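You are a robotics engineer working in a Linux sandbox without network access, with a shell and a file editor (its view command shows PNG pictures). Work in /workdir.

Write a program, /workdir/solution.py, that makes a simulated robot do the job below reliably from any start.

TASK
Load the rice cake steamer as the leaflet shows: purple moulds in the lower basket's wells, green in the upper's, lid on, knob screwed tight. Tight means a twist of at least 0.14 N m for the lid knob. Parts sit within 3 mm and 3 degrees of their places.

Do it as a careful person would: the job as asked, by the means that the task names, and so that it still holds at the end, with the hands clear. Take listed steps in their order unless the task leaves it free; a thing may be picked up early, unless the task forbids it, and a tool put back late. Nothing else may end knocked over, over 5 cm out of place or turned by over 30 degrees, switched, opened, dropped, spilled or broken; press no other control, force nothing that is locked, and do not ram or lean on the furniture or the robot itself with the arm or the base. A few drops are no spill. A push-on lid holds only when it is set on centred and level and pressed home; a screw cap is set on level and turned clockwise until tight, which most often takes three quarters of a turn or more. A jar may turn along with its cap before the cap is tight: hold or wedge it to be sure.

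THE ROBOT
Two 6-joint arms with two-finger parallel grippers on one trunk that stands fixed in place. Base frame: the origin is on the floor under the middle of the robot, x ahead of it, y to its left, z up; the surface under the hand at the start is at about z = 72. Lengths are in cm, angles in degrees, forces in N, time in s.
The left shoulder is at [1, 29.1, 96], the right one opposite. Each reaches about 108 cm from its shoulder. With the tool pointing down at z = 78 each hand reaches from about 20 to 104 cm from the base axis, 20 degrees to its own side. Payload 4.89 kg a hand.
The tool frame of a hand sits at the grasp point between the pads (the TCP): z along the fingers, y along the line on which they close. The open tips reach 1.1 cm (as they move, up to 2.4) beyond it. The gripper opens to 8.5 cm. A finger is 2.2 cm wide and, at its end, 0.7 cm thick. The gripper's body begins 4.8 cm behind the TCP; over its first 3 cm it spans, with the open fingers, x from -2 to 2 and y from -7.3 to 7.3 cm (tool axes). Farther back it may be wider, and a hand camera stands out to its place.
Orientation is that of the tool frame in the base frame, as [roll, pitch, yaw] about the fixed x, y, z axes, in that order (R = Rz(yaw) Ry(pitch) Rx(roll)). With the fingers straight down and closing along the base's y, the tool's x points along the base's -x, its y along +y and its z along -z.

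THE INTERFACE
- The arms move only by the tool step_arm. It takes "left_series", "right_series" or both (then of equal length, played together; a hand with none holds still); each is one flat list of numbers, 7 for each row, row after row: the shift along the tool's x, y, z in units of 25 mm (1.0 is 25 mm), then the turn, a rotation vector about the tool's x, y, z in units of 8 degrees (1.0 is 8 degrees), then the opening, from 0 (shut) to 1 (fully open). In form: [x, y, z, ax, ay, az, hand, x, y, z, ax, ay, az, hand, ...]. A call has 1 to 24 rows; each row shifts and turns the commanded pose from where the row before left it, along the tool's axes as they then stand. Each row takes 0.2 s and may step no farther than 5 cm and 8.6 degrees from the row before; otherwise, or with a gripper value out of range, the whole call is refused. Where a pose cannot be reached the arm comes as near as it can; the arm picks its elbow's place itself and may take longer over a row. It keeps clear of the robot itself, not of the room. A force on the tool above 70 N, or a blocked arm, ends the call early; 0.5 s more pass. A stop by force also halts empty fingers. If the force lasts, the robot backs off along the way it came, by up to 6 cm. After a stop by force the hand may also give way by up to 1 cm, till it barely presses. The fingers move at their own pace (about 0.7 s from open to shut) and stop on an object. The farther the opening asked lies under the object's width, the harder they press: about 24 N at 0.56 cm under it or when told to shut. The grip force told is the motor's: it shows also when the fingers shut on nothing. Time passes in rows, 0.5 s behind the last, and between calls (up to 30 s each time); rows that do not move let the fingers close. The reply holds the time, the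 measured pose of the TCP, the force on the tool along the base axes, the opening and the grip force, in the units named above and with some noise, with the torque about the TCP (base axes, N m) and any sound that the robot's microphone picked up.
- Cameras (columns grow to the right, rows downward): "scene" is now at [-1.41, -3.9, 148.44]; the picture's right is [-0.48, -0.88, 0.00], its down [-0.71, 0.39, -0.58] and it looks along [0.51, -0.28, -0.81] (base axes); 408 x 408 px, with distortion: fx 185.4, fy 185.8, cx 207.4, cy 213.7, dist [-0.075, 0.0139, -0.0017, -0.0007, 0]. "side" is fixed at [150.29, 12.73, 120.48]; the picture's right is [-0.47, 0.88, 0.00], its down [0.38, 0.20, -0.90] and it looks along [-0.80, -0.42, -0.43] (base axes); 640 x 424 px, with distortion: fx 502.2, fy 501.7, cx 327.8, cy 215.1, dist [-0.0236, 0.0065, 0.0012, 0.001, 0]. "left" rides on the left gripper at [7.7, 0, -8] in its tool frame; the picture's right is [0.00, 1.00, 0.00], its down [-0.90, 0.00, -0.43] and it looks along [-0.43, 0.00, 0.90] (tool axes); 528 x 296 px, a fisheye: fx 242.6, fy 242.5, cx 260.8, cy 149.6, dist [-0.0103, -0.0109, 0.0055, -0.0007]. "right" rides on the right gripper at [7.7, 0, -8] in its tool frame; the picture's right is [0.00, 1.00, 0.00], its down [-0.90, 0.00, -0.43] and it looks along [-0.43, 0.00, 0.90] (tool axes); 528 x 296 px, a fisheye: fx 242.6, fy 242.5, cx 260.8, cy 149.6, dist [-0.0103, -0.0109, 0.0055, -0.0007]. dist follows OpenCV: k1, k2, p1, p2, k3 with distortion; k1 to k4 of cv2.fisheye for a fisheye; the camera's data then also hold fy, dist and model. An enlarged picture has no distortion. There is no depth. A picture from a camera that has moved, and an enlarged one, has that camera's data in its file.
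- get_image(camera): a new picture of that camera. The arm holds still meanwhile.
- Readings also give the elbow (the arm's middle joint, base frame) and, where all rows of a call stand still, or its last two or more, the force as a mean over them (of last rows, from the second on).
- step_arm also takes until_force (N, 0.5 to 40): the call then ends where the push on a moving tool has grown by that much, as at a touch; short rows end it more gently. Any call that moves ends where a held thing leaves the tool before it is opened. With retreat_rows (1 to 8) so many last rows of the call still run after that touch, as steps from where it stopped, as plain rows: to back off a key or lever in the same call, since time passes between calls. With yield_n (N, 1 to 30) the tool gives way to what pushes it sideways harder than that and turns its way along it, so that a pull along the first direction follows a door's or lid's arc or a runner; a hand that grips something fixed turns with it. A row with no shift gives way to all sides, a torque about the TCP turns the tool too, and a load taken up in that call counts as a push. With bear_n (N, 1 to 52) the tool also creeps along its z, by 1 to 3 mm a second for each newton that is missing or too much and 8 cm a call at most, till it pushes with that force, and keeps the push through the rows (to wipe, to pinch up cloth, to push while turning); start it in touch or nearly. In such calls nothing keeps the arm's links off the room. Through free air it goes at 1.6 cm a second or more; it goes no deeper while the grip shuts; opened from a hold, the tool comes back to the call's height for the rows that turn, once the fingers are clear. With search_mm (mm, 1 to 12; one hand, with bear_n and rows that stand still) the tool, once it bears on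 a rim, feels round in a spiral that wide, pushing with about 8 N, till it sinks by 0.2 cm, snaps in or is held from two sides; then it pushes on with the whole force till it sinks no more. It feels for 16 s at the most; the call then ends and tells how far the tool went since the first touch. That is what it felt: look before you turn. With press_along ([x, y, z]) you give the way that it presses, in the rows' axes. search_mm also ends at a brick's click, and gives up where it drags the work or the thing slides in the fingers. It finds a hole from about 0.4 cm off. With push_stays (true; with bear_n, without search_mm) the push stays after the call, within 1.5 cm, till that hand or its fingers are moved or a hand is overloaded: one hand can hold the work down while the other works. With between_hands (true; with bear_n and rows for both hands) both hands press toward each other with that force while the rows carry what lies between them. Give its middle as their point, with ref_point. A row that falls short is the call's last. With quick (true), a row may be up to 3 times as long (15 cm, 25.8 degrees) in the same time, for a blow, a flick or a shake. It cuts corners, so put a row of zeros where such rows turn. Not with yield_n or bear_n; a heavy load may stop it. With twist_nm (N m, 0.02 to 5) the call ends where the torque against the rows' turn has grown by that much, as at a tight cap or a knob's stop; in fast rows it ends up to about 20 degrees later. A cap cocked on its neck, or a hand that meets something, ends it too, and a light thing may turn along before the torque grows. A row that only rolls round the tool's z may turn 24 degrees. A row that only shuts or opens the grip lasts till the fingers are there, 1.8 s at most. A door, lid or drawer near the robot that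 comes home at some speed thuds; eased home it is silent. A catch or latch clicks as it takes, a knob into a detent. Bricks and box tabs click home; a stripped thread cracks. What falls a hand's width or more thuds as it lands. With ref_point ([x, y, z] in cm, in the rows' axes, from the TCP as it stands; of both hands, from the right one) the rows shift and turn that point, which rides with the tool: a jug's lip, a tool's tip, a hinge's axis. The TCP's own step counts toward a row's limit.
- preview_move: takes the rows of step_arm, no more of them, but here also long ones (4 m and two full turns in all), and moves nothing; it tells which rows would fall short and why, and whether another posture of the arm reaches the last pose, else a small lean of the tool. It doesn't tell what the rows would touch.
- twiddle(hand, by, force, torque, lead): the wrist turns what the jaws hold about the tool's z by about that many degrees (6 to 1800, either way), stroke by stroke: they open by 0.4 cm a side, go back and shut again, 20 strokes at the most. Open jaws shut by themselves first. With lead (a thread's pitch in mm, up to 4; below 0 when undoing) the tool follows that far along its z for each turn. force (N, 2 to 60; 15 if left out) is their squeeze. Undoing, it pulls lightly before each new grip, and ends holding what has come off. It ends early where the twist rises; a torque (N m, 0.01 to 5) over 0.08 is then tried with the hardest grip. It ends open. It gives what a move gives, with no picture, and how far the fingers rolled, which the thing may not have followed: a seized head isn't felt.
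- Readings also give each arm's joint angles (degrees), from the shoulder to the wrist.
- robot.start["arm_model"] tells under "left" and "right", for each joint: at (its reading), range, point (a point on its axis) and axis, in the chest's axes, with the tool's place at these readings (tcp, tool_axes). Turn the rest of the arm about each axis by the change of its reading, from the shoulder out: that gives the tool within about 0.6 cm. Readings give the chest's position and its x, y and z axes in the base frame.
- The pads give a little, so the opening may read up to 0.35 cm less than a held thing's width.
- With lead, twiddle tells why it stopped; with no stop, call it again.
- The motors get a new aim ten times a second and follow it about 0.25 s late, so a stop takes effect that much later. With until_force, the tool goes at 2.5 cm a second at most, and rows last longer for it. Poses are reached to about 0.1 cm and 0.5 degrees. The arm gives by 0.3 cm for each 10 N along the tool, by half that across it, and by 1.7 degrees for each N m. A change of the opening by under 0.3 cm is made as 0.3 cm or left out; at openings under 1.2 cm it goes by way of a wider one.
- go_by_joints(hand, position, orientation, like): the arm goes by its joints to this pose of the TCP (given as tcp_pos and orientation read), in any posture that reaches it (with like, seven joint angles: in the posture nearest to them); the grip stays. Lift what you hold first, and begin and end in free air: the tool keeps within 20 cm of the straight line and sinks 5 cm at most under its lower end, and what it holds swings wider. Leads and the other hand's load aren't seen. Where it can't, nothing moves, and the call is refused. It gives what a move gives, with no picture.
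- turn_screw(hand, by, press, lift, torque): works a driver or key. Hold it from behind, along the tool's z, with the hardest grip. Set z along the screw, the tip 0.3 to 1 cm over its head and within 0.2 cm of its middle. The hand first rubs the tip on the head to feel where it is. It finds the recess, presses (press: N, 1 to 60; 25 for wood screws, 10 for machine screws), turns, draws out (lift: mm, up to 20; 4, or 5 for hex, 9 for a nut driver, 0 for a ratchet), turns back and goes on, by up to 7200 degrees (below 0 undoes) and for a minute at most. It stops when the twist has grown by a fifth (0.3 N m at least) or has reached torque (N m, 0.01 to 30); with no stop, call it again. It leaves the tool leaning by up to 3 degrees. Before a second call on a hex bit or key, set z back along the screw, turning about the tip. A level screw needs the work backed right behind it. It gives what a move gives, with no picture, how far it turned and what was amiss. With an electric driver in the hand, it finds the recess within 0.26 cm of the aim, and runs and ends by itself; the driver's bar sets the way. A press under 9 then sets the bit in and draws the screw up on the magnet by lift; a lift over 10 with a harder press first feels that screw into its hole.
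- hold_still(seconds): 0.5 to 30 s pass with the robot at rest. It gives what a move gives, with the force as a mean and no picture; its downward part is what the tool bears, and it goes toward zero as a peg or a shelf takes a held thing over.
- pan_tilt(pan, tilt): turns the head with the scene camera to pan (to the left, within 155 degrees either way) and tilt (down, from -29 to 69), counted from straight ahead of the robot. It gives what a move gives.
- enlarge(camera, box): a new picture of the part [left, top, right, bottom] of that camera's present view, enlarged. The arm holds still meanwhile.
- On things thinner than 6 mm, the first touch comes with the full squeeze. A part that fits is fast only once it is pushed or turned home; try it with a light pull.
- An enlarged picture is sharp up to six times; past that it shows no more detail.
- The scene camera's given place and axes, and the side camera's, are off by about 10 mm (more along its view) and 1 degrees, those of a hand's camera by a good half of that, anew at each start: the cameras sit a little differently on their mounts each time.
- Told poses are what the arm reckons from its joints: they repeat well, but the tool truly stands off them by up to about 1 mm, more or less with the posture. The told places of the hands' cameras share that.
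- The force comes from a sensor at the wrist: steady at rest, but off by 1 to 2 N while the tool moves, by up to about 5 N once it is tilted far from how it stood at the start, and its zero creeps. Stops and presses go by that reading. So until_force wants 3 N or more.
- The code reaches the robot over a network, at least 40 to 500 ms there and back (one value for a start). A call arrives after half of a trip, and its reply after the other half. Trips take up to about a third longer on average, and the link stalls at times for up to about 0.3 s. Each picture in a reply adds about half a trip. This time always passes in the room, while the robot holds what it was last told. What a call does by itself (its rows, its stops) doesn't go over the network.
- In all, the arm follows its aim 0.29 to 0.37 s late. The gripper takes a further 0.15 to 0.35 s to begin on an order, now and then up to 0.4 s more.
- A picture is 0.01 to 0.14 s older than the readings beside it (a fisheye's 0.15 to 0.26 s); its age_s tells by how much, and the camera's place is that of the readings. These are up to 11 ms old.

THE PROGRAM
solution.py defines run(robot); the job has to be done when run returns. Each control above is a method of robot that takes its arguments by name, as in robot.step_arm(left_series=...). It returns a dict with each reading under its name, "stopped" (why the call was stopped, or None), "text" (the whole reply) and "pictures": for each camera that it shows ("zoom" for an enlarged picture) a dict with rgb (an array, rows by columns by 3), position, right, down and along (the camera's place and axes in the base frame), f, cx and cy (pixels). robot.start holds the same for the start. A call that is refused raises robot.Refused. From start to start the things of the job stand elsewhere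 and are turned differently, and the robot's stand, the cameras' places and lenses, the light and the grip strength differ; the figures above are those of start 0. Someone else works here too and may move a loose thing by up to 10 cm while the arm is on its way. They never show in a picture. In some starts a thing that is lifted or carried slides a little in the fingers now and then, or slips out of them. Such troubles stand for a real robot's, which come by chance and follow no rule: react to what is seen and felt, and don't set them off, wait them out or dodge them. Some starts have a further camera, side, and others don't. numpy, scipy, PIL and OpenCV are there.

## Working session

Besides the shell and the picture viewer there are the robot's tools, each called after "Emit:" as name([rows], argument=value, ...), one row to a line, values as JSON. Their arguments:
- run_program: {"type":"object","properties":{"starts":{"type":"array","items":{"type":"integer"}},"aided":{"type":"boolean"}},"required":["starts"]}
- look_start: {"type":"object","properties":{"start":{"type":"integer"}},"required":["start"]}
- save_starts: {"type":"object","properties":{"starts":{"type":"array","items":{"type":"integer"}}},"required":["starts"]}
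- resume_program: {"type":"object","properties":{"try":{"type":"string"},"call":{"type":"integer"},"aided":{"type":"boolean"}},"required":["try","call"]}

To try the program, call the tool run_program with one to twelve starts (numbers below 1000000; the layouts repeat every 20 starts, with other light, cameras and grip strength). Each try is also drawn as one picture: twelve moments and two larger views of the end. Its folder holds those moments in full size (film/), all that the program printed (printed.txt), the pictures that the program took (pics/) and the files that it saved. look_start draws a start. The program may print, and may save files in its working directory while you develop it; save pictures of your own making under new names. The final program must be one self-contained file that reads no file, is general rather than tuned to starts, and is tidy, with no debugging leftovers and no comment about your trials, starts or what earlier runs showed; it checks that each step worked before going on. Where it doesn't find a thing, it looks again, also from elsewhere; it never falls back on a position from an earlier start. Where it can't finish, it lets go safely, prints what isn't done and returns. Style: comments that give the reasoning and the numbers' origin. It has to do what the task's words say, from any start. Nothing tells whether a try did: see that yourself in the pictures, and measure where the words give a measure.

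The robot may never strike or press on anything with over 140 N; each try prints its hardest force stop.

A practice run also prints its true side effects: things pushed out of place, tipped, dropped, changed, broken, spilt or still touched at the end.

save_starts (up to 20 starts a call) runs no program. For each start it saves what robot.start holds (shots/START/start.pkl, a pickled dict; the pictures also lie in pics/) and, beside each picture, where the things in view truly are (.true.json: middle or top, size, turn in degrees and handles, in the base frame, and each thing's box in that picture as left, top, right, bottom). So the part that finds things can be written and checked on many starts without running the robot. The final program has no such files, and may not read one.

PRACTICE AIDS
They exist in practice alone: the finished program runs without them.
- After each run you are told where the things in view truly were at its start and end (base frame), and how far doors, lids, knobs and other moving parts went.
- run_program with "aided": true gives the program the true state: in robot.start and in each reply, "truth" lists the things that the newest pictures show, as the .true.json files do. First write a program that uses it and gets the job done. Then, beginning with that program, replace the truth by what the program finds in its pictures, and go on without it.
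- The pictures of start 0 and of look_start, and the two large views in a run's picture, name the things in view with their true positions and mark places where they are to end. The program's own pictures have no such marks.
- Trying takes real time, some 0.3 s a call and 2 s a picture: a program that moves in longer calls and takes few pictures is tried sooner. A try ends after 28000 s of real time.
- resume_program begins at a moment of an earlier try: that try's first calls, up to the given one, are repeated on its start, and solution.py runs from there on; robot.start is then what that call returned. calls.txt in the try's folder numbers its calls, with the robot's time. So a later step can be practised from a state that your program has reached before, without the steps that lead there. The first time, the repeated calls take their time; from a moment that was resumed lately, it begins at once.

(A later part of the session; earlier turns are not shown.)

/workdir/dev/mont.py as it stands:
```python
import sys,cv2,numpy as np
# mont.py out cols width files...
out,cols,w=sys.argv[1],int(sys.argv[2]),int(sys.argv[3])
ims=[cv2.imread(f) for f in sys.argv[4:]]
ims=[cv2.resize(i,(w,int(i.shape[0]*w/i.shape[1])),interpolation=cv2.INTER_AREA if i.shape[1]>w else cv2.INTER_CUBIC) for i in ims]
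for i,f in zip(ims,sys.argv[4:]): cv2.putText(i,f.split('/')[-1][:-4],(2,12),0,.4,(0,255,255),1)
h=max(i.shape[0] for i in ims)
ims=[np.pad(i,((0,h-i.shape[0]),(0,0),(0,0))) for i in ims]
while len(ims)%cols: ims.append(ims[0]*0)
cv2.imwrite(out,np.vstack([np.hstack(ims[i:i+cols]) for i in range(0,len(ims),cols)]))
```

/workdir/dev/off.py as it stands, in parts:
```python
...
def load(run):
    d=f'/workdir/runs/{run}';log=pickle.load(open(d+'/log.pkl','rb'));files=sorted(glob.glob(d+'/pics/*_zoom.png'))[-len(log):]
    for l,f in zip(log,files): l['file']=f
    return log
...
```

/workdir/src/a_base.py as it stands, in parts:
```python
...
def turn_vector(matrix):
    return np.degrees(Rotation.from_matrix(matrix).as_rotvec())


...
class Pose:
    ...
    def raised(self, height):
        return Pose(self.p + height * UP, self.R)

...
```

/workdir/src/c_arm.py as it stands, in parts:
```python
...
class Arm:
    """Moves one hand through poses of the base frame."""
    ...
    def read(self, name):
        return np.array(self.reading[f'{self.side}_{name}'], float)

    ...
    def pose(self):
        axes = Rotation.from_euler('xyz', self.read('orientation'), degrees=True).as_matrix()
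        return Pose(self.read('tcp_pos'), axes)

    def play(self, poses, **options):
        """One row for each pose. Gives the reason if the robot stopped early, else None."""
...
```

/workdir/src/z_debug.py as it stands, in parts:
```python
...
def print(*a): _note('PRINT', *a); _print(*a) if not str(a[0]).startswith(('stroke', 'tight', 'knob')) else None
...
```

View /workdir/start0/pics/000_side.png

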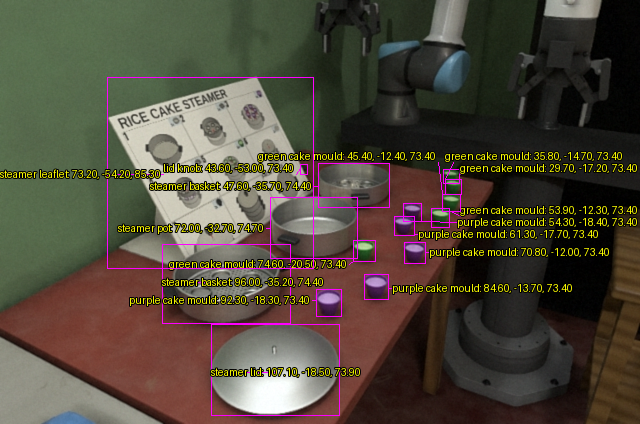

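```bash
cd /workdir && cat runs/013_start0/solution.py; cat runs/01[345]*/printed.txt; python3 dev/mont.py m.png 3 520 runs/013_start0/pics/149_zoom.png runs/013_start0/pics/151_zoom.png runs/013_start0/pics/153_zoom.png runs/014_start7/pics/207_zoom.png runs/014_start7/pics/209_zoom.png runs/014_start7/pics/211_zoom.png runs/015_start3/pics/229_zoom.png runs/015_start3/pics/231_zoom.png runs/015_start3/pics/228_side.png
```

```text
"""Load the rice cake steamer with the right arm, guided by its hand camera.

The leaflet's steps are: a basket on the pot, five purple moulds into its wells, the second
basket on the first, five green moulds, the lid, the knob. All handles end in line, and the odd
well of each basket points to the leaflet.

Every part is looked at just before it is gripped, measured again in the hand just before it is
set down, lowered till it is felt to sit, and looked at once more after it has been let go.
Lengths are in cm, angles in degrees, forces in N.
"""
from collections import namedtuple
from itertools import product

import cv2
import numpy as np
from scipy.ndimage import gaussian_filter1d
from scipy.optimize import least_squares
from scipy.spatial import cKDTree
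from scipy.spatial.transform import Rotation


class Trouble(Exception):
    """A step cannot be finished."""


# ---------------------------------------------------------------------------------------------
# Geometry

UP = np.array([0.0, 0.0, 1.0])


def turn(vector):
    """The rotation matrix of a rotation vector in degrees."""
    return Rotation.from_rotvec(np.radians(vector)).as_matrix()


def turn_vector(matrix):
    return np.degrees(Rotation.from_matrix(matrix).as_rotvec())


def heading(angle):
    """Level unit vectors at these angles from x."""
    a = np.radians(angle)
    return np.stack([np.cos(a), np.sin(a), np.zeros_like(a)], axis=-1)


def bearing(vector):
    return np.degrees(np.arctan2(vector[1], vector[0]))


def wrap(angle):
    return (angle + 180.0) % 360.0 - 180.0


def span(vectors):
    """Level length: the height is left out."""
    return np.hypot(vectors[..., 0], vectors[..., 1])


def box_corners(xs, ys, zs):
    return np.array(list(product(xs, ys, zs)), float)


class Pose:
    """A place p with axes R. A part's origin is the middle of its foot, with z up its axis."""

    def __init__(self, p=(0, 0, 0), R=None):
        self.p = np.array(p, float)
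        self.R = np.eye(3) if R is None else R

    def __mul__(self, other):
        return Pose(self(other.p), self.R @ other.R)

    def __call__(self, points):
        return self.p + np.asarray(points, float) @ self.R.T

    def inverse(self):
        return Pose(-self.p @ self.R, self.R.T)

    def nudged(self, change):
        """Shifted by change[:3] and turned about its origin by change[3:], in base axes."""
        return Pose(self.p + change[:3], turn(change[3:]) @ self.R)

    def raised(self, height):
        return Pose(self.p + height * UP, self.R)

    @property
    def yaw(self):
        return bearing(self.R[:, 0])

    @property
    def tilt(self):
        return np.degrees(np.arccos(np.clip(self.R[2, 2], -1, 1)))


def upright(p, yaw=0.0):
    return Pose(p, turn(yaw * UP))


def hand_axes(yaw, lean=0.0, roll=0.0):
    """Tool axes, fingers down. At yaw 0 they close along y and the camera is on the robot's side.

    A positive lean swings the fingers away from the camera's side, which lowers the camera.
    """
    return turn(yaw * UP) @ np.diag([-1.0, 1.0, -1.0]) @ turn([0, -lean, 0]) @ turn([roll, 0, 0])


# ---------------------------------------------------------------------------------------------
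# The parts. Sizes were measured in calibrated hand-camera pictures and by touch; heights count
# from a part's foot.

TABLE_GUESS = 72.0          # from the robot's description; the calibration measures it
PAN_RADIUS = 8.5            # pot and baskets alike
PAN_WALL = 0.4
NESTING = 0.7               # the foot of a basket or the lid sinks this far into the rim below
HANDLE_END, HANDLE_WIDTH = 10.3, 3.9
HANDLE_DROP, HANDLE_THICKNESS = 1.55, 0.8       # the handle's top lies this far under the rim
FLOOR = 0.4                 # a basket's floor
WELL_DEPTH = 0.6
WELLS = 4.6 * heading(90 + 72 * np.arange(5)) + FLOOR * UP
ROW_PITCH = 0.646           # between rows of steam holes, which run from handle to handle
DOME_TOP = 2.7              # the lid without its stud
LEAFLET_WIDTH, LEAFLET_DEPTH, LEAFLET_HEIGHT, LEAFLET_LEAN = 42.0, 19.3, 26.5, 27.0
HEIGHT = {'pot': 5.4, 'basket': 4.8, 'lid': 3.9, 'knob': 2.7, 'purple': 2.8, 'green': 2.8}
RADIUS = {'pot': 8.5, 'basket': 8.5, 'lid': 8.55, 'knob': 1.65, 'purple': 1.9, 'green': 1.9}
COUNT = {'pot': 1, 'basket': 2, 'lid': 1, 'knob': 1, 'purple': 5, 'green': 5}
COLOURS = ('purple', 'green')
PANS = ('pot', 'basket')


def steam_holes():
    """A hexagonal grid on the basket's floor, out to 7.2 cm, that keeps 2.3 cm from the wells."""
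    holes = np.array([[(i + j % 2 / 2) * ROW_PITCH * 2 / 3 ** 0.5, j * ROW_PITCH, FLOOR]
                      for i, j in product(range(-12, 13), repeat=2)])
    return holes[(span(holes) < 7.2) & (span(holes[:, None] - WELLS).min(axis=1) > 2.28)]


HOLES = steam_holes()

# A circle on a part that shows as an edge, where `cue` rises (sign 1) or falls (-1) outward.
# It shows only where the line of sight passes inside or outside the listed (radius, height)s.
Edge = namedtuple('Edge', 'radius height cue sign inside outside', defaults=((), ()))


def mould_edges(colour):
    rim, lip, batter, foot = (1.95, 2.8), (1.74, 2.8), (1.66, 2.33), (1.32, 0.24)
    return [Edge(*rim, colour, -1, outside=[foot]), Edge(*foot, colour + ' wall', -1, outside=[rim]),
            Edge(*lip, colour + ' batter', -1, inside=[batter]),
            Edge(*batter, colour + ' batter', -1, inside=[lip])]


def knob_edges():
    crown, skirt, foot = (1.59, 2.45), (1.59, 1.5), (1.05, 0.0)
    return [Edge(*crown, 'black', -1, outside=[skirt]), Edge(*foot, 'black', -1, outside=[skirt]),
            Edge(*skirt, 'black', -1, outside=[crown, foot])]


EDGES = {'pot': [Edge(8.49, 5.33, 'steel', -1)], 'basket': [Edge(8.49, 4.73, 'steel', -1)],
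         'lid': [Edge(8.55, 0.75, 'steel', -1)], 'knob': knob_edges(),
         'purple': mould_edges('purple'), 'green': mould_edges('green')}


class Part:
    def __init__(self, kind, pose, weight=0.0):
        self.kind, self.pose = kind, pose
        self.weight = weight        # how good the sighting was that the pose comes from

    def __str__(self):
        return self.kind + ' mould' * (self.kind in COLOURS)

    def hull(self):
        """Points on a cylinder round the part, in its own frame."""
        ring = RADIUS[self.kind] * heading(np.arange(0, 360, 15))
        top = 1.0 if self.kind == 'lid' else HEIGHT[self.kind]
        points = [ring, ring + top * UP, ring * 0.65, ring[::2] * 0.3, [HEIGHT[self.kind] * UP]]
        if self.kind in PANS:
            under = top - HANDLE_DROP - HANDLE_THICKNESS
            points.append(box_corners((-HANDLE_END, HANDLE_END), (-2, 0, 2), (under, under + 1)))
        return np.vstack(points)

    def solids(self):
        """The part as upright rings: rows of (x, y, inner radius, outer radius, bottom, top)."""
        radius, height = RADIUS[self.kind], HEIGHT[self.kind]
        rings = [(0, 0, 0, radius, 0, height)]
        if self.kind == 'lid':
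            rings = [(0, 0, 0, radius, 0, 1.5), (0, 0, 0, 6.5, 0, DOME_TOP), (0, 0, 0, 0.3, 0, height)]
        elif self.kind in PANS:
            rings = [(0, 0, radius - PAN_WALL, radius, 0, height), (0, 0, 0, radius, 0, FLOOR + WELL_DEPTH)]
            rings += [(x, y, 0, 1.2, 0, height - HANDLE_DROP)
                      for x in (-9.3, 9.3) for y in (-1.1, 1.1)]
        rings = np.array(rings, float)
        rings[:, :2] = self.pose(rings[:, :3] * (1, 1, 0))[:, :2]
        rings[:, 4:] += self.pose.p[2]
        return rings


# ---------------------------------------------------------------------------------------------
# Pictures

CAMERA_PLACE = np.array([7.7, 0.0, -8.0])       # in the tool frame, from the robot's description


def hand_blocks(opening):
    """Hulls round the pads and links of both fingers, in the tool frame, 2 mm too large."""
    y = opening / 2
    tip = 2.55 if opening < 6 else 1.9      # the fingers draw back as they open wide
    knuckle = box_corners((-1.5, 1.5), (y + 0.2, y + 2.0), (tip - 3.7,))
    elbow = box_corners((-2.1, 2.1), (0.6 * y, 0.6 * y + 4.0), (tip - 7.0,))
    blocks = [box_corners((-1.3, 1.3), (y - 0.15, y + 0.95), (tip - 2.2, tip)),
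              box_corners((-1.3, 1.3), (y - 0.15, y + 1.6), (tip - 4.1, tip - 1.9)),
              np.vstack([knuckle, elbow]),
              np.vstack([elbow, box_corners((-2.1, 2.1), (0.5, 5.0), (-8.0,))])]
    return blocks + [block * (1, -1, 1) for block in blocks]


class View:
    """An enlarged (pinhole) picture of the hand camera, with the cues that the fits work on."""

    def __init__(self, picture, tool, opening, mount):
        axes = np.column_stack([picture['right'], picture['down'], picture['along']])
        self.told = Pose(picture['position'], Rotation.from_matrix(axes).as_matrix())
        self.tool = tool
        self.focal, self.centre = picture['f'], np.array([picture['cx'], picture['cy']])
        self.remount(mount)
        # The 6 grey levels added keep the grain of deep shadows out of the ratios.
        r, g, b = cv2.split(cv2.GaussianBlur(picture['rgb'].astype(np.float32), (0, 0), 0.7) + 6)
        red, light = np.log(2 * r / (g + b)), np.log((r + g + b) / 3)
        # Ratios hold in light and shade. The table has red = 0.5; steel, paper and black parts
        # have 0; the colour cast of a camera moves these by up to 0.1.
        purple = (np.log(b / g) > 0.13) & (np.log(r / g) > 0.05) & (b > 0.8 * r)
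        green = (np.log(g / b) > 0.2) & (np.log(g / r) > 0.03)
        grey = (red < 0.26) & ~purple & ~green
        self.cues = {'light': light, 'is thing': grey | purple | green, 'is grey': grey,
                     'is purple': purple, 'is green': green, 'black': -red - 0.5 * light}
        # Edges are found on sums of the channels, which blur evenly to both sides. Each colour's
        # batter is paler than its mould, most of all in the channel that the mould swallows.
        edges = {'steel': (g + b) / 2 - 0.55 * r, 'purple': b - g, 'green': g - r,
                 'purple batter': g - 0.6 * b, 'green batter': r - 0.6 * g,
                 'purple wall': b - g - 0.6 * r, 'green wall': g - 1.6 * r}
        self.cues.update({name: cue / 60 for name, cue in edges.items()})
        self.cues = {name: np.float32(cue) for name, cue in self.cues.items()}
        self.hidden = np.zeros(r.shape, np.uint8)
        for block in hand_blocks(opening):
            self.hide(tool(block))

    def remount(self, mount):
        """Apply the mount's error: a small pose in the tool frame that acts on the camera."""
        self.camera = self.tool * mount * self.tool.inverse() * self.told

    def hide(self, points):
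        """Leave out of all fits what lies behind the hull of these points."""
        outline = cv2.convexHull(np.int32(np.clip(self.pixels(points), -1e4, 1e4)))
        cv2.fillConvexPoly(self.hidden, outline, 1)

    def pixels(self, points):
        q = (points - self.camera.p) @ self.camera.R
        return self.focal * q[..., :2] / np.maximum(q[..., 2:], 0.1) + self.centre

    def trace_back(self, pixels, pose, height):
        """Where these pixels' rays meet the plane at a height in a pose's frame, in that frame."""
        eye = pose.inverse() * self.camera
        rays = np.insert((pixels - self.centre) / self.focal, 2, 1.0, axis=-1) @ eye.R.T
        return eye.p + rays * (height - eye.p[2]) / rays[..., 2:]

    def sample(self, cue, points):
        """A cue at a 2-D array of points; NaN where they are hidden or out of the picture."""
        uv = self.pixels(points).astype(np.float32)
        values = cv2.remap(self.cues[cue], uv, None, cv2.INTER_LINEAR,
                           borderMode=cv2.BORDER_REPLICATE)
        values[cv2.remap(self.hidden, uv, None, cv2.INTER_NEAREST, borderValue=1) > 0] = np.nan
        return values


def square_grid(half, step, height=0.0):
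    """Points on a level square about the origin; rows run along y and columns along x."""
    ticks = np.arange(-half, half + step / 2, step)
    x, y = np.meshgrid(ticks, ticks)
    return np.stack([x, y, np.full_like(x, height)], axis=-1)


def mean_under(image, kernel):
    """The mean of an image with NaNs under a kernel at each place, and the share that counted."""
    kernel = np.float32(kernel) / kernel.sum()
    total, share = (cv2.filter2D(np.float32(a), -1, kernel, borderType=cv2.BORDER_CONSTANT)
                    for a in (np.nan_to_num(image), np.isfinite(image)))
    return total / np.maximum(share, 1e-3), share


def peaks(score, least, width):
    """Row and column indices of the local maxima above `least`."""
    score = np.float32(score)
    return np.nonzero((score > least) & (score == cv2.dilate(score, np.ones((width, width)))))


# The ways in which a fit may move a pose, as rows of (shift, turn) of a size to be expected.
ON_LEVEL = np.diag([5.0, 5.0, 0, 0, 0, 0])[:2]
ANY_HEIGHT = np.diag([5.0, 5.0, 5.0, 0, 0, 0])[:3]
LOOSE = np.diag([5.0, 5.0, 5.0, 20.0, 20.0, 0])[:5]


def adjust(pose, misfit, freedom, noise):
    """The pose near this one at which misfit(pose) is least; outliers count for little."""
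    x = least_squares(lambda x: np.r_[misfit(pose.nudged(x @ freedom)) / noise, x],
                      np.zeros(len(freedom)), loss='cauchy', max_nfev=25).x
    return pose.nudged(x @ freedom)


def find_edge(view, edge, pose, reach):
    """Pixels of the sharpest step within `reach` of an edge, and how many places were tried."""
    outward = heading(np.arange(0, 360, 5.0))
    points = edge.radius * outward + edge.height * UP
    sight = pose.inverse()(view.camera.p) - points
    shown = np.ones(len(points), bool)
    for side, circles in ((-1, edge.inside), (1, edge.outside)):
        for radius, height in circles:
            passing = span(points + sight * (height - edge.height) / sight[:, 2:])
            shown &= side * (passing - radius) > -0.01
    steps = np.linspace(-reach, reach, 41)
    profiles = view.sample(edge.cue, pose(points[:, None] + outward[:, None] * steps[:, None]))
    shown &= np.isfinite(profiles).all(axis=1)
    profiles = edge.sign * profiles[shown]
    slope = gaussian_filter1d(profiles, 2.0, axis=1, order=1, mode='nearest')
    k = slope[:, 1:-1].argmax(axis=1) + 1
    before, at, after = (slope[np.arange(len(k)), k + i] for i in (-1, 0, 1))
    between = np.clip((after - before) / (2 * (2 * at - before - after) + 1e-9), -1, 1)
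    found = points[shown] + outward[shown] * (steps[k] + between * reach / 20)[:, None]
    return view.pixels(pose(found[at > 0.005])), shown.sum()


def fit_edges(views, kind, pose, freedom=ON_LEVEL, reach=0.7):
    """Fit a round part's edges in some views. Gives its pose and the share of edge that agrees."""
    pixel = max(np.linalg.norm(view.camera.p - pose.p) / view.focal for view in views)
    # The knob's lobes stand 0.07 cm off its mean circle.
    noise = max(0.5 * pixel, 0.06 if kind == 'knob' else 0.025)
    for window in np.geomspace(reach, max(0.17, 2.5 * pixel), 4):
        found = [(view, edge, *find_edge(view, edge, pose, window))
< truncated lines 337-535 >
...WIDTH / 2) & (across > 0.3) & (across < 2.0)
    sheet = (np.abs(along) < LEAFLET_WIDTH / 2) & (across < -0.3) & (across > -3.0)
    ends = (np.abs(along) > LEAFLET_WIDTH / 2 + 0.5) & (np.abs(across + 0.7) < 1.0)
    grid = square_grid(56.0, step)
    paper = np.fmin.reduce([view.sample('is grey', grid + pot.p) for view in views], axis=0)
    paper[span(grid) < PAN_RADIUS + 1] = np.nan
    middle = (len(grid) - 1) / 2
    best, best_score = None, 0.6
    for yaw in np.arange(0, 360, 2.0):
        spin = cv2.getRotationMatrix2D((middle, middle), yaw, 1.0)
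        image = cv2.warpAffine(paper, spin, paper.shape, flags=cv2.INTER_NEAREST, borderValue=np.nan)
        (inner, shown), (before, _), (beside, _) = (mean_under(image, k) for k in (sheet, front, ends))
        score = (inner * shown - before - 0.3 * beside) * (grid[..., 1] < 0) * (span(grid) < 30)
        if score.max() > best_score:
            best_score = score.max()
            best = upright(pot.p, yaw) * Pose(grid.reshape(-1, 3)[score.argmax()])
    return best


# ---------------------------------------------------------------------------------------------
# The arm. Its measures come from robot.start["arm_model"].

ARM_BASE = np.array([6.0, -42.0, 96.0])     # on the first axis, at the shoulder's height
UPPER_ARM, FOREARM, SIDE_OFFSET, WRIST, HAND_LENGTH = 42.5, 39.2, 13.4, 10.0, 24.2
FULL_OPENING = 8.5
FINGERTIP = 2.4                             # the nearly shut fingers reach this far past the TCP


def posture(tool):
    """Elbow, first and second wrist centres and the last joint's angle; None if out of reach.

    The arm stays in the posture that it starts in: elbow up, wrist hanging. Three degrees of
    each joint's range are kept in hand, and more where the elbow is nearly straight.
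    """
    along = tool.R[:, 2]
    wrist = tool.p - HAND_LENGTH * along
    out = wrist - ARM_BASE
    if span(out) < SIDE_OFFSET + 2:
        return None
    swing = bearing(out) - np.degrees(np.arcsin(SIDE_OFFSET / span(out)))
    ahead, left = heading(swing), heading(swing + 90)
    link = np.cross(along, left)
    link /= np.linalg.norm(link)
    knuckle = wrist - WRIST * link - SIDE_OFFSET * left
    forward, up = (knuckle - ARM_BASE) @ ahead, knuckle[2] - ARM_BASE[2]
    cosine = (forward ** 2 + up ** 2 - UPPER_ARM ** 2 - FOREARM ** 2) / (2 * UPPER_ARM * FOREARM)
    bend = np.arccos(np.clip(cosine, -1, 1))
    roll = np.degrees(np.arctan2(np.cross(-link, tool.R[:, 0]) @ along, -link @ tool.R[:, 0]))
    if not 12 < np.degrees(bend) < 161 or abs(roll) > 171:
        return None
    lift = np.arctan2(forward, up) - np.arctan2(FOREARM * np.sin(bend), UPPER_ARM + FOREARM * cosine)
    elbow = ARM_BASE + UPPER_ARM * (np.sin(lift) * ahead + np.cos(lift) * UP)
    return elbow, knuckle, wrist, left


def balls(points, radius):
    return np.insert(np.reshape(points, (-1, 3)).astype(float), 3, radius, axis=1)


def hand_balls(opening):
    """Balls (x, y, z, radius) that fill the fingers, the gripper and the camera; tool frame."""
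    y = opening / 2
    finger = np.vstack([
        balls(box_corners((-0.8, 0, 0.8), (y + 0.35,), (2.05, 1.45, 0.85)), 0.37),
        balls(box_corners((-0.55, 0.55), (y + 0.7,), (0.0, -0.9)), 0.72),
        balls(box_corners((-0.7, 0.7), (y + 1.3,), (-2.3,)), 1.2),
        balls(box_corners((-0.7, 0.7), (0.6 * y + 2.7,), (-4.3, -6.3)), 1.7)])
    body = [(0, 0, -9.0, 4.2), (0, 0, -14.0, 4.8), (0, 0, -19.0, 4.8), (4.5, 0, -11.0, 2.8),
            (*CAMERA_PLACE - UP, 3.0)]
    return np.vstack([finger, finger * (1, -1, 1, 1), body])


def link_balls(elbow, knuckle, wrist, left):
    """Balls along the forearm and the wrist's housings, 1 cm too large; base frame."""
    return np.vstack([balls(np.linspace(elbow, knuckle, 7), 5.2),
                      balls([knuckle + k * left for k in (-1.0, 4.0, 9.0, SIDE_OFFSET)], 5.2),
                      balls(np.linspace(knuckle + SIDE_OFFSET * left, wrist, 3), 5.2)])


def between(start, goal, step, spin_axis=UP, long_way=False, turn_step=8.0):
    """Poses from start (left out) to goal, at most `step` and `turn_step` apart.

    The turn is split into a spin about an axis of the tool frame and the least swing of that
    axis, so that a held part whose own axis it is stays level.
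    """
    before, after = start.R @ spin_axis, goal.R @ spin_axis
    normal = np.cross(before, after)
    sine = np.linalg.norm(normal)
    swing = normal / max(sine, 1e-9) * np.degrees(np.arctan2(sine, before @ after))
    spin = turn_vector(start.R.T @ turn(-swing) @ goal.R) @ spin_axis
    if long_way:
        spin -= np.copysign(360.0, spin)
    count = int(np.ceil(max(np.linalg.norm(goal.p - start.p) / step,
                            np.hypot(spin, np.linalg.norm(swing)) / turn_step, 1)))
    return [Pose(start.p + t * (goal.p - start.p), turn(t * swing) @ start.R @ turn(t * spin * spin_axis))
            for t in np.arange(1, count + 1) / count]


class Arm:
    """Moves one hand through poses of the base frame."""

    def __init__(self, robot, side):
        self.robot, self.side, self.reading = robot, side, robot.start
        self.aim = self.pose            # rows are relative, so the commanded pose is tracked here
        self.opening = min(self.read('gripper_width'), FULL_OPENING)

    def read(self, name):
        return np.array(self.reading[f'{self.side}_{name}'], float)

    @property
    def pose(self):
        axes = Rotation.from_euler('xyz', self.read('orientation'), degrees=True).as_matrix()
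        return Pose(self.read('tcp_pos'), axes)

    def play(self, poses, **options):
        """One row for each pose. Gives the reason if the robot stopped early, else None."""
        for first in range(0, len(poses), 24):
            series = []
            for pose in poses[first:first + 24]:
                row = self.aim.inverse() * pose
                series += [*(row.p / 2.5), *(turn_vector(row.R) / 8), self.opening / FULL_OPENING]
                self.aim = pose
            self.reading = self.robot.step_arm(**{self.side + '_series': [float(v) for v in series]},
                                               **options)
            if self.reading['stopped']:
                self.aim = self.pose
                return self.reading['stopped']
        return None

    def move(self, poses, **options):
        """Play poses in free air, and come to rest so that a picture will be sharp."""
        stopped = self.play(poses + poses[-1:], **options)
        # The robot reaches its aim to 0.1 cm and 0.5 degrees. Following the readings only in
        # part averages that out of the tracked aim; a larger gap means that it fell short.
        pose = self.pose
        shift, rotation = pose.p - self.aim.p, turn_vector(pose.R @ self.aim.R.T)
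        short = np.linalg.norm(shift) > 0.6 or np.linalg.norm(rotation) > 2.5
        self.aim = pose if short else self.aim.nudged(np.r_[0.5 * shift, 0.25 * rotation])
        return stopped or ('it fell short of its aim' if short else None)

    def straight(self, goal, step=2.0, **options):
        return self.move(between(self.aim, goal, step), **options)

    def feel_down(self, goal, step=0.15, force=4.0):
        """Creep to a pose straight below, till a touch. Gives how far above it the touch came."""
        if not self.play(between(self.aim, goal, step), until_force=force):
            return None
        # The command stays on the rows' line, at the height that the tool got to.
        self.aim = goal.raised(self.pose.p[2] - goal.p[2])
        return self.pose.p[2] - goal.p[2]

    def grip(self, opening):
        """Set the fingers and wait for them. Gives the width that they end at."""
        self.opening = opening
        self.play([self.aim])
        return float(self.read('gripper_width'))


# ---------------------------------------------------------------------------------------------
# What stands where, and the ways between

class Room:
    def __init__(self):
        self.table = TABLE_GUESS
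        self.leaflet = None
        self.loose = []         # parts on the table
        self.stack = []         # the pot and what has been built on it, moulds included

    def note(self, part):
        """Enter a sighting. Of two that overlap the better one holds, unless the part has moved."""
        for other in list(self.loose):
            gap = span(other.pose.p - part.pose.p)
            if gap < 0.8 * (RADIUS[other.kind] + RADIUS[part.kind]):
                moved = other.kind == part.kind and gap > 1.5
                if other.weight >= part.weight and not moved:
                    return
                self.loose.remove(other)
        self.loose.append(part)

    def solids(self, skip=()):
        parts = [part for part in self.loose + self.stack if part not in skip]
        return np.vstack([part.solids() for part in parts] + [np.zeros((0, 6))])

    def clearance(self, shape, solids):
        """The least gap between some balls and the solids, the leaflet and the wall behind it."""
        points, radii = shape[:, :3], shape[:, 3]
        distance = span(points[:, None, :2] - solids[:, :2])
        sideways = np.maximum(solids[:, 2] - distance, distance - solids[:, 3])
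        upward = np.maximum(solids[:, 4] - points[:, 2:], points[:, 2:] - solids[:, 5])
        gaps = np.hypot(np.maximum(sideways, 0), np.maximum(upward, 0)).min(axis=1, initial=99.0)
        gaps = np.minimum(gaps, points[:, 2] - self.table + 0.7)
        if self.leaflet is not None:
            x, y, z = self.leaflet.inverse()(points).T
            lean = np.radians(LEAFLET_LEAN)
            # The leaflet is a wedge; its place is known to about 1 cm.
            wedge = np.max([np.abs(x) - LEAFLET_WIDTH / 2, z - LEAFLET_HEIGHT,
                            y * np.cos(lean) + z * np.sin(lean)], axis=0) - 1.0
            gaps = np.min([gaps, wedge, y + LEAFLET_DEPTH + 2.0], axis=0)
        return (gaps - radii).min()

    def room_for(self, tool, hand, solids):
        """The clearance of the whole arm with a hand of these balls; -1 if it is out of reach."""
        joints = posture(tool)
        if joints is None:
            return -1.0
        shape = np.column_stack([tool(hand[:, :3]), hand[:, 3]])
        return self.clearance(np.vstack([shape, link_balls(*joints)]), solids)

    def route(self, start, goal, hand, spin_axis, step):
        """Poses up, across and down from start to goal, on the lowest way that is free."""
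        solids = self.solids()
        # The ends may lie closer to things than the 1.5 cm that are wanted on the way.
        ends = [self.room_for(pose, hand, solids) for pose in (start, goal)]
        wanted = min(1.5, min(ends) - 0.1) if min(ends) > 0.1 else 0.5
        lowest = max(start.p[2], goal.p[2])
        hub = np.r_[(start.p[:2] + goal.p[:2] + 2 * HUB[:2]) / 4, 0]
        for detour, rise, long_way in product((False, True), (0, 2, 4, 7, 10, 14, 19), (False, True)):
            first, last = (pose.raised(lowest + rise - pose.p[2]) for pose in (start, goal))
            # At full stretch the hand cannot rise on the spot: it then climbs on the way.
            first, last = (next((end.raised(dz) for dz in np.arange(top.p[2] - end.p[2], 0, -1.0)
                                 if posture(end.raised(dz))), end)
                           for end, top in ((start, first), (goal, last)))
            across = between(first, last, step / (1 + detour), spin_axis, long_way)
            if detour:
                t = np.arange(1, len(across) + 1) / len(across)
                bulge = hub + (lowest + rise) * UP - (first.p + last.p) / 2
                across = [Pose(pose.p + np.sin(np.pi * k) * bulge, pose.R) for pose, k in zip(across, t)]
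                if np.linalg.norm(np.diff([first.p] + [pose.p for pose in across], axis=0), axis=1).max() > 4.9:
                    continue
            if all(self.room_for(pose, hand, solids) > wanted for pose in across[:-1]):
                up = between(start, first, step) + [first] if first.p[2] > start.p[2] + 0.1 else []
                down = [last] + between(last, goal, step) if last.p[2] > goal.p[2] + 0.1 else []
                return up + across + down
        raise Trouble('no free way for the arm')


HUB = ARM_BASE + (55.0, 22.0, 0.0)      # detours bend toward the middle of the arm's reach
def run(robot):
    np.set_printoptions(precision=2,suppress=True)
    a=Arm(robot,'right');p=a.pose
    print(p.p,a.read('joint angles'))
    goal=p.raised(-4.5)
    t=a.feel_down(goal,.3,5);print(t,a.reading['stopped'],a.pose.p,turn_vector(a.pose.R@p.R.T),a.read('force'),a.read('torque'),a.read('joint angles'))
    print(a.reading['text'][:300])
    for cam in ('side','scene'):
        try:
            pic=robot.get_image(camera=cam)['pictures'][cam];q=a.pose.p+[0,0,5]-pic['position'];u=pic['f']*np.array([q@pic['right'],q@pic['down']])/(q@pic['along'])+[pic['cx'],pic['cy']]
            h=pic['f']*16/(q@pic['along']);robot.enlarge(camera=cam,box=[int(v) for v in (*(u-h),*(u+h))])
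        except Exception as e: print(e)
    print(a.grip(3.2 if p.p[0]<100 else 0))
    robot.enlarge(camera='right',box=[113,0,409,296])
[ 74.63 -20.3   79.91] [  8.8  43.8   0.   81.2 124.1  95.7  98.9]
1.3900000000000006 stopped in row 13 (right hand): the force on the tool changed by as much as was asked; the commanded pose now lies on the row's line, as far along as the tool got [ 74.67 -20.36  76.8 ] [-0.3  0.  -0. ] [0.6 0.6 0.1] [-0.1   0.09  0.  ] [  8.8  46.4   0.   81.8 127.2  96.   99. ]
t: 214.6
left_tcp_pos: [44.98, 31.9, 108.05]
left_orientation: [-179.9, 0.0, -180.0]
left_force: [0.2, -0.1, 0.4]
left_torque: [0.02, 0.04, 0.0]
left_gripper_width: 8.53
left_grasp_force: 0.0
left_joint angles: [-5.0, -14.9, 0.0, 112.0, 97.1, 89.9, -4.9]
left_elbow: [-4.79, 40.41, 137.11]
right_tcp_
3.84
[ 30.63 -42.08  80.01] [-33.  -11.7   0.  157.7 139.9  90.1  -2.9]
None None [ 30.58 -42.1   78.31] [-0.05 -0.09 -0.1 ] [0.  0.3 0.3] [-0.04 -0.02  0.01] [-33.2  -6.4   0.  159.1 146.6  90.1  -3. ]
t: 321.6
left_tcp_pos: [45.04, 31.97, 108.01]
left_orientation: [-180.0, 0.0, -179.9]
left_force: [-0.7, 0.2, -0.1]
left_torque: [-0.03, -0.1, 0.0]
left_gripper_width: 8.53
left_grasp_force: 0.0
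left_joint angles: [-5.0, -14.8, 0.0, 112.0, 97.1, 90.0, -5.0]
left_elbow: [-4.8, 40.31, 137.1]
right_tcp
3.2
[108.03 -17.78  79.18] [  3.5  84.8   0.   17.6 141.2  79.3 167.1]
4.559999999999988 stopped in row 15 (right hand): the arm was blocked (forearm on something outside); the commanded pose is now the measured one [108.95 -18.04  79.24] [ 0.03 -1.8   0.08] [ 0.2  1.8 -0.2] [-0.18  0.04 -0.2 ] [  3.3  88.1   0.   11.6 140.3  79.2 166.9]
t: 367.1
left_tcp_pos: [45.0, 31.96, 108.01]
left_orientation: [-179.9, 0.0, -179.9]
left_force: [0.2, 0.0, 0.1]
left_torque: [0.01, 0.04, -0.03]
left_gripper_width: 8.52
left_grasp_force: 0.0
left_joint angles: [-5.0, -14.9, 0.0, 112.1, 97.1, 89.9, -5.0]
left_elbow: [-4.82, 40.29, 137.08]
right_tcp
0.0
```

View /workdir/m.png

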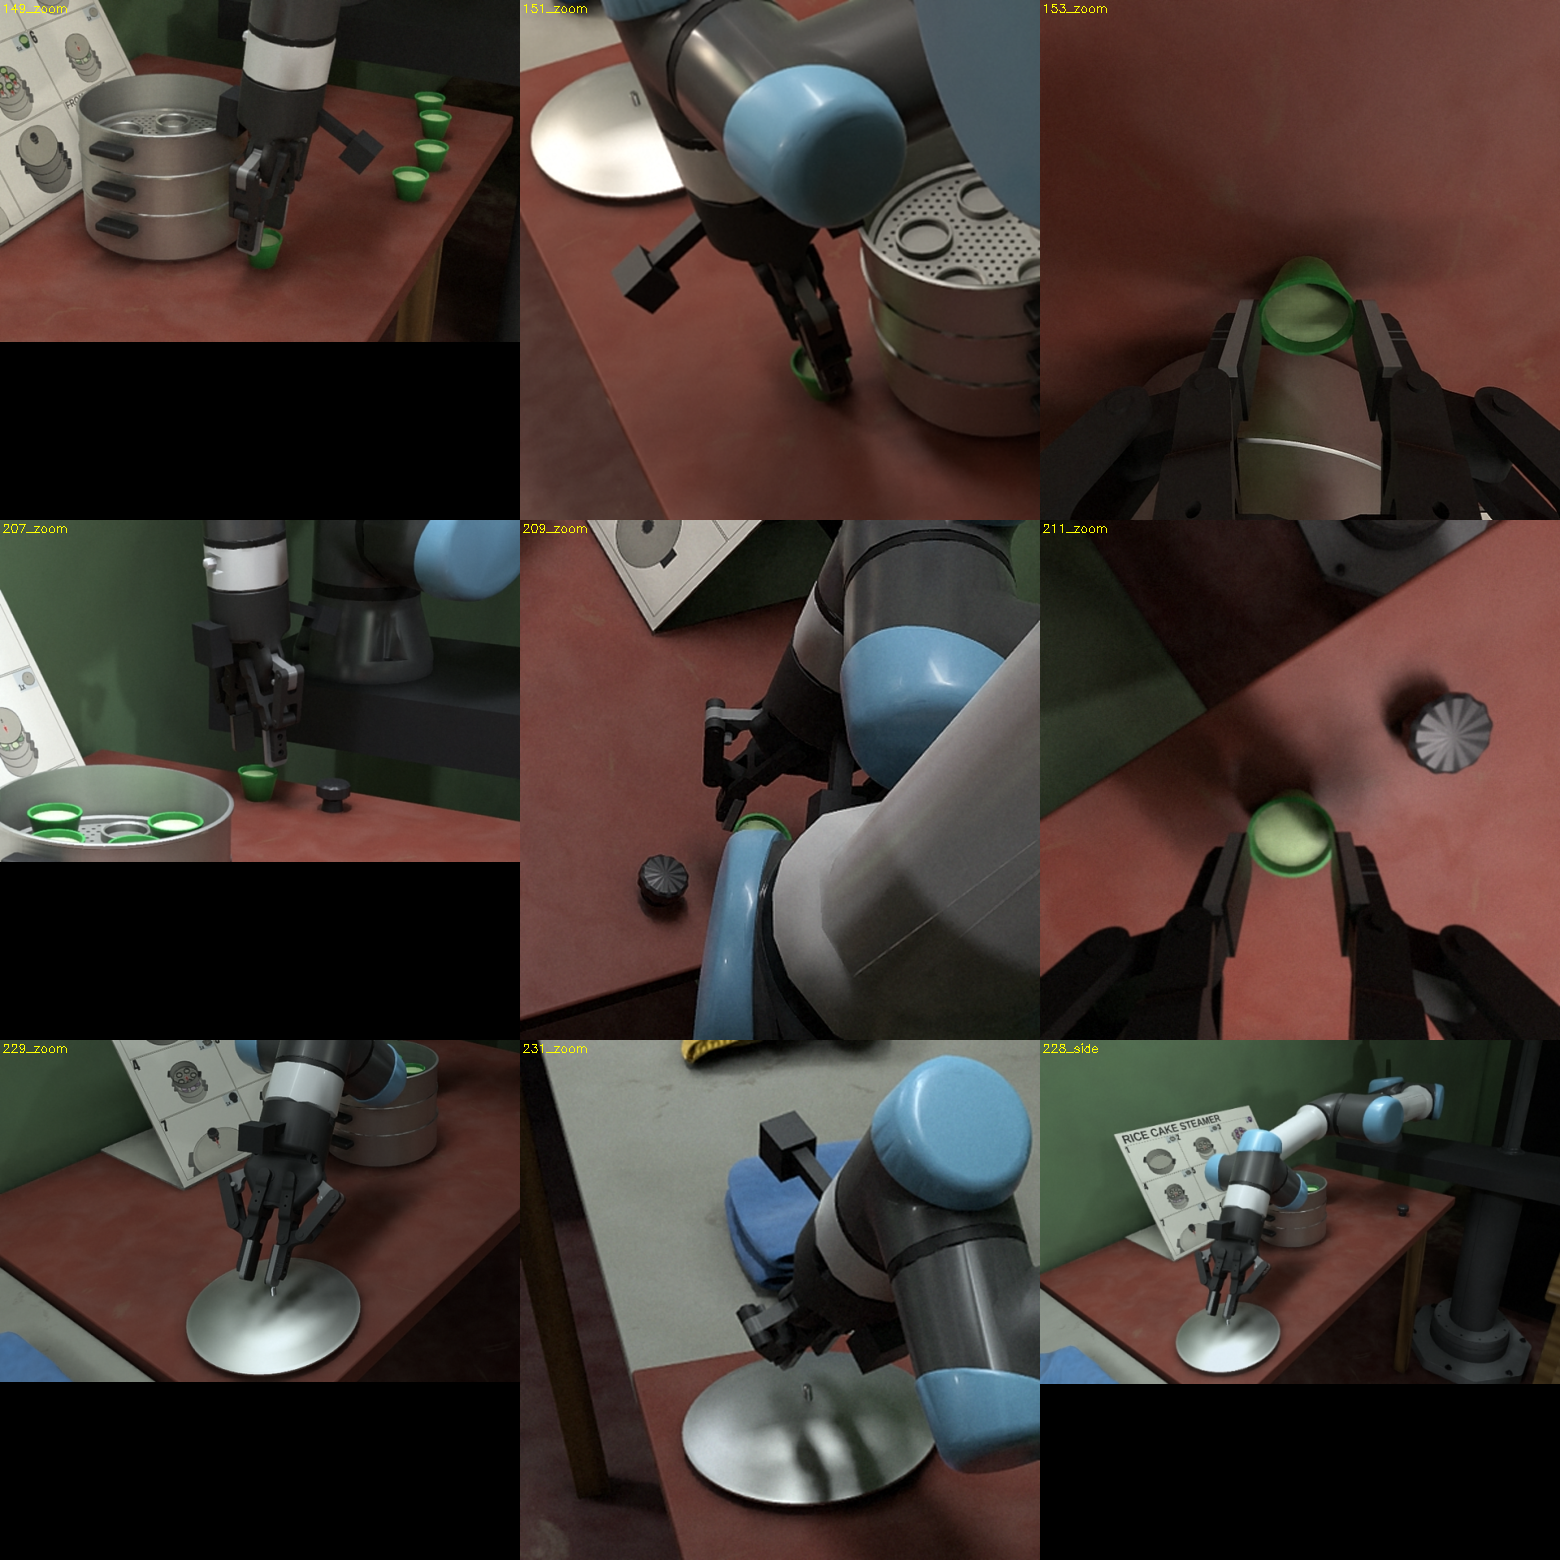

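```bash
cd /workdir/dev && cat > t10.py <<'E'
from off import *
import json
st=pickle.load(open('../shots/3/start.pkl','rb'))
m=st['arm_model']['right']
print({k:(v if k!='joints' else None) for k,v in m.items()} if isinstance(m,dict) else m)
if isinstance(m,dict) and 'joints' in m:
    for j in m['joints']: print(j)
for f in glob.glob('../shots/3/pics/*side*.true.json'):
    for t in json.load(open(f))['things']:
        if 'mould' not in t['name']: print(t['name'],t['centre'],t['yaw'],t.get('size'))
E
python3 t10.py; cat ../runs/012_start3/notes.txt | tail -12; tail -5 ../runs/012_start3/calls.txt | cut -c1-300
```

```text
{'at': [-25.77, -3.94, 0.0, 114.84, 110.9, 89.99, -25.86], 'range': [[-170.0, 170.0], [-95.0, 112.0], [0.0, 0.0], [2.0, 164.0], [-66.0, 273.0], [-170.0, 170.0], [-175.0, 175.0]], 'point': [[6.0, -42.0, 0.0], [12.0, -29.57, 0.0], [12.0, -29.57, 0.0], [3.68, -40.1, 42.4], [36.65, -56.02, 28.42], [42.18, -44.59, 28.42], [51.18, -48.93, 18.42]], 'axis': [[0.0, 0.0, 1.0], [0.4348, 0.9005, 0.0], [0.0, 0.0, 0.0], [0.4348, 0.9005, 0.0], [-0.4348, -0.9005, 0.0], [-0.9005, 0.4348, 0.0], [0.0001, 0.0001, -1.0]], 'slides': [False, False, False, False, False, False, False], 'tcp': [51.18, -48.93, 4.21], 'tool_axes': [[-1.0, -0.0015, -0.0001], [-0.0015, 1.0, 0.0001], [0.0001, 0.0001, -1.0]]}
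steamer pot [72.0, -32.7, 74.7] -180.0 [20.6, 17.0, 5.4]
steamer basket [95.2, -35.9, 74.4] 142.0 [20.6, 17.0, 4.8]
steamer basket [47.7, -35.5, 74.4] -147.0 [20.6, 17.0, 4.8]
steamer lid [108.7, -17.7, 73.9] 178.0 [17.1, 17.1, 3.9]
lid knob [45.8, -14.9, 73.4] -131.0 [3.3, 3.3, 2.7]
steamer leaflet [77.7, -54.7, 85.3] -180.0 [42.0, 19.3, 26.5]
[186 t361] refit lid err [0.01 0.11 0.  ] tilt 0.0/0
[188 t366] PRINT Trying again: the lid was not felt where it was seen
[191 t372] refit basket err [-0.04  0.08 -0.05] tilt 0.0/0 yaw 0.1
[193 t376] refit lid err [0.02 0.09 0.  ] tilt 0.0/0
[195 t381] PRINT Trying again: the lid was not felt where it was seen
[198 t386] refit basket err [-0.05  0.1  -0.05] tilt 0.0/0 yaw 0.2
[200 t390] refit lid err [0.   0.08 0.  ] tilt 0.0/0
[202 t396] PRINT Trying again: the lid was not felt where it was seen
[205 t401] refit basket err [-0.06  0.08 -0.05] tilt 0.0/0 yaw 0.2
[207 t405] refit lid err [0.05 0.11 0.  ] tilt 0.0/0
[209 t410] PRINT Trying again: the lid was not felt where it was seen
[210 t412] PRINT Stopped: it went wrong too often. Not done: the lid, the knob.
206 405.1 s step_arm
207 405.2 s enlarge
208 406.7 s step_arm
209 410.3 s step_arm
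210 412.0 s step_arm
```

```bash
cd /workdir && python3 -c "
import cv2
a=cv2.imread('runs/015_start3/pics/230_scene.png');a=cv2.resize(a,None,fx=2.2,fy=2.2,interpolation=cv2.INTER_CUBIC);cv2.imwrite('m.png',a)"
```

```text
(no output)
```

View /workdir/m.png

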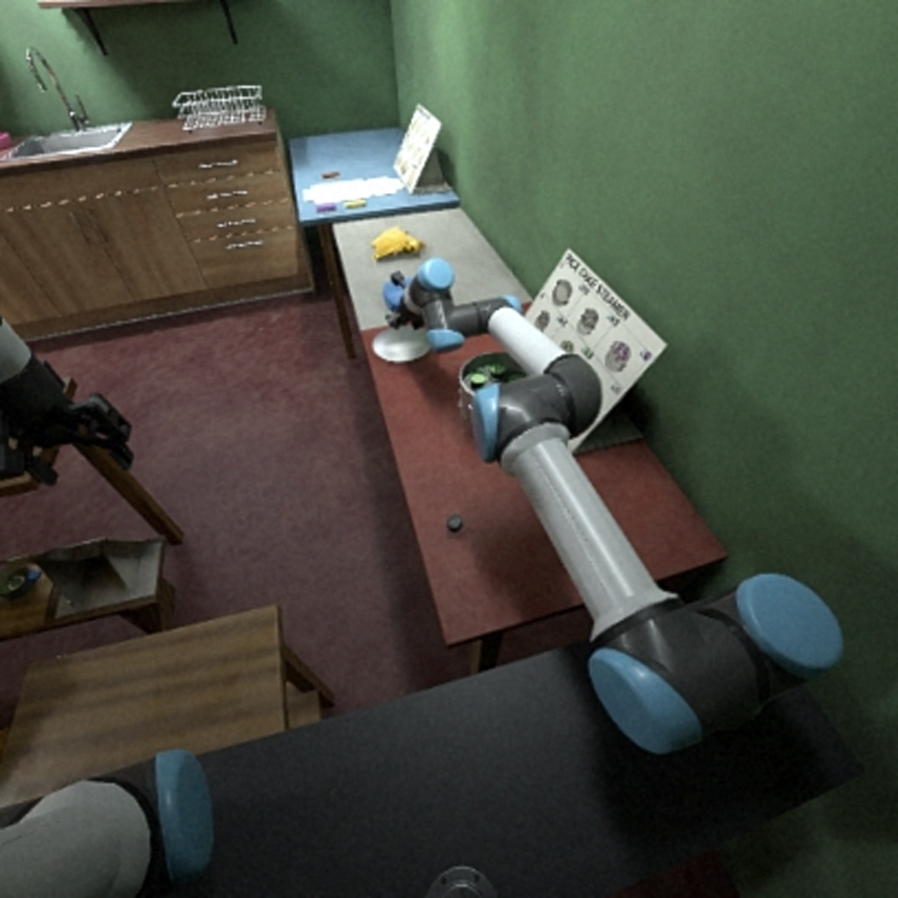

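```bash
cd /workdir && cat src/a_base.py src/b_vision.py src/c_arm.py > solution.py && cat >> solution.py <<'E'

def run(robot):
    np.set_printoptions(precision=2,suppress=True,linewidth=170)
    a=Arm(robot,'right');p=a.pose;a.opening=2.0
    if p.p[0]<50:
        for k in (5,):
            r=robot.preview_move(right_series=[0,0,.4,0,0,0,.5]*k);print(r['text'][:900]);print({k:v for k,v in r.items() if k not in('text','pictures') and not k.startswith(('left','right'))})
        return
    for k in range(1,9):
        s=a.play([p.raised(-.3*k)]*3)
        print(k,(s or '')[:70],a.pose.p,turn_vector(a.pose.R@p.R.T),a.read('force'),a.read('joint angles'))
        if s: break
    pic=robot.get_image(camera='side')['pictures']['side'];q=np.array([76,-36,89.])-pic['position'];u=pic['f']*np.array([q@pic['right'],q@pic['down']])/(q@pic['along'])+[pic['cx'],pic['cy']]
    h=pic['f']*22/(q@pic['along']);robot.enlarge(camera='side',box=[int(v) for v in (*(u-h),*(u+h))])
E
grep -n "" runs/014_start7/calls.txt | sed -n 203,208p; sed -n 224,229p runs/015_start3/calls.txt
```

```text
(no output)
```

Emit:
resume_program(try="012_start3", call=208)

```text
start 3: the program ran to its end; ended at 418 s after 10 calls; force stops 0; side effects: rs basket is still touched; picture: runs/016_start3/film.png
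truly, at the start (base frame, cm): steamer pot middle [72.0, -32.7, 74.7], turned -180.0 degrees; steamer basket middle [95.2, -35.9, 74.4], turned 142.0 degrees; purple cake mould middle [87.8, -12.6, 73.4], turned -118.0 degrees; purple cake mould middle [90.0, -18.9, 73.4], turned 180.0 degrees; purple cake mould middle [59.0, -11.8, 73.4], turned -173.0 degrees; purple cake mould middle [67.1, -11.7, 73.4], turned 172.0 degrees; purple cake mould middle [72.7, -19.3, 73.4], turned 172.0 degrees; steamer basket middle [47.7, -35.5, 74.4], turned -147.0 degrees; green cake mould middle [39.3, -13.9, 73.4], turned 130.0 degrees; green cake mould middle [55.1, -18.2, 73.4], turned -47.0 degrees; green cake mould middle [30.0, -22.8, 73.4], turned -15.0 degrees; green cake mould middle [30.7, -33.1, 73.4], turned 175.0 degrees; green cake mould middle [74.7, -11.4, 73.4], turned 165.0 degrees; steamer lid middle [108.7, -17.7, 73.9], turned 178.0 degrees; lid knob middle [45.8, -14.9, 73.4], turned -131.0 degrees; steamer leaflet middle [77.7, -54.7, 85.3], turned -180.0 degrees
truly, at the end (base frame, cm): steamer pot middle [72.0, -32.7, 74.7], turned -180.0 degrees; steamer basket middle [72.1, -32.8, 79.1], turned -180.0 degrees; steamer basket middle [72.2, -32.8, 83.2], turned -180.0 degrees; green cake mould middle [75.0, -29.0, 82.6], turned -170.0 degrees; green cake mould middle [76.6, -34.2, 82.6], turned 25.0 degrees; green cake mould middle [69.5, -29.0, 82.6], turned -115.0 degrees; green cake mould middle [67.9, -34.2, 82.6], turned -125.0 degrees; green cake mould middle [72.3, -37.4, 82.6], turned 115.0 degrees; steamer lid middle [108.7, -17.7, 73.9], turned 178.0 degrees; lid knob middle [45.8, -14.9, 73.4], turned -131.0 degrees; folded blue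 t-shirt middle [134.7, -27.5, 74.0], turned -179.0 degrees; folded blue t-shirt middle [135.2, -26.9, 72.0], turned 179.0 degrees
1  [108.13 -17.83  78.92] [-0.03  0.09  0.  ] [0.6 1.6 0.1] [  3.5  85.5   0.   16.5 140.7  79.3 167.1]
2  [108.12 -17.84  78.63] [-0.03  0.09  0.  ] [ 0.5  1.9 -0.2] [  3.5  85.8   0.   16.3 140.8  79.3 167.1]
3  [108.11 -17.84  78.32] [-0.03  0.09  0.  ] [0.2 1.1 0.2] [  3.5  86.1   0.   16.1 140.9  79.3 167.1]
4  [108.12 -17.85  78.04] [-0.03  0.09  0.  ] [ 0.5  1.8 -0.4] [  3.5  86.4   0.   15.9 141.   79.3 167.1]
5  [108.12 -17.83  77.74] [-0.03  0.09  0.  ] [ 0.4  1.8 -0.5] [  3.5  86.7   0.   15.7 141.1  79.3 167.1]
6  [108.14 -17.81  77.54] [0. 0. 0.] [0.  1.4 0.2] [  3.5  87.    0.   15.4 141.2  79.3 167.1]
7  [108.19 -17.81  77.56] [-0.   -0.21 -0.06] [ 0.2  1.6 -0.1] [  3.5  87.3   0.   14.9 141.2  79.3 167.1]
8  [108.19 -17.82  77.55] [-0.01 -0.43 -0.03] [ 0.1  1.7 -0.3] [  3.5  87.3   0.   15.  141.4  79.3 167.2]
```

Emit:
resume_program(try="014_start7", call=204)

```text
refused: call: 1 to 175 in that try
```

```bash
cd /workdir/dev && cat > t10.py <<'E'
from off import *
import json
ims=[]
for run,f,tool in (('013_start0','149_zoom',None),('013_start0','151_zoom',None)):
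    j=json.load(open(f'../runs/{run}/pics/{f}.json'));im=cv2.imread(f'../runs/{run}/pics/{f}.png')[:,:,::-1].copy();im=cv2.convertScaleAbs(im,alpha=2.2)
    h=json.load(open('../runs/013_start0/pics/153_zoom.json'))
    if not ims: print(j.keys(),h)
    break
E
python3 t10.py; cat ../runs/014_start7/calls.txt | tail -9
```

```text
dict_keys(['position', 'right', 'down', 'along', 'f', 'cx', 'cy', 'age_s']) {'position': [74.6, -11.8, 83.98], 'right': [1.0, 0.0, 0.0009], 'down': [-0.0004, -0.8514, 0.5244], 'along': [0.0008, -0.5244, -0.8515], 'f': 311.5, 'cx': 263.3, 'cy': 267.8, 'age_s': 0.213}
167 317.7 s enlarge
168 319.4 s step_arm
169 321.6 s step_arm
170 321.7 s get_image
171 321.9 s enlarge
172 322.0 s get_image
173 322.1 s enlarge
174 323.8 s step_arm
175 323.9 s enlarge
```

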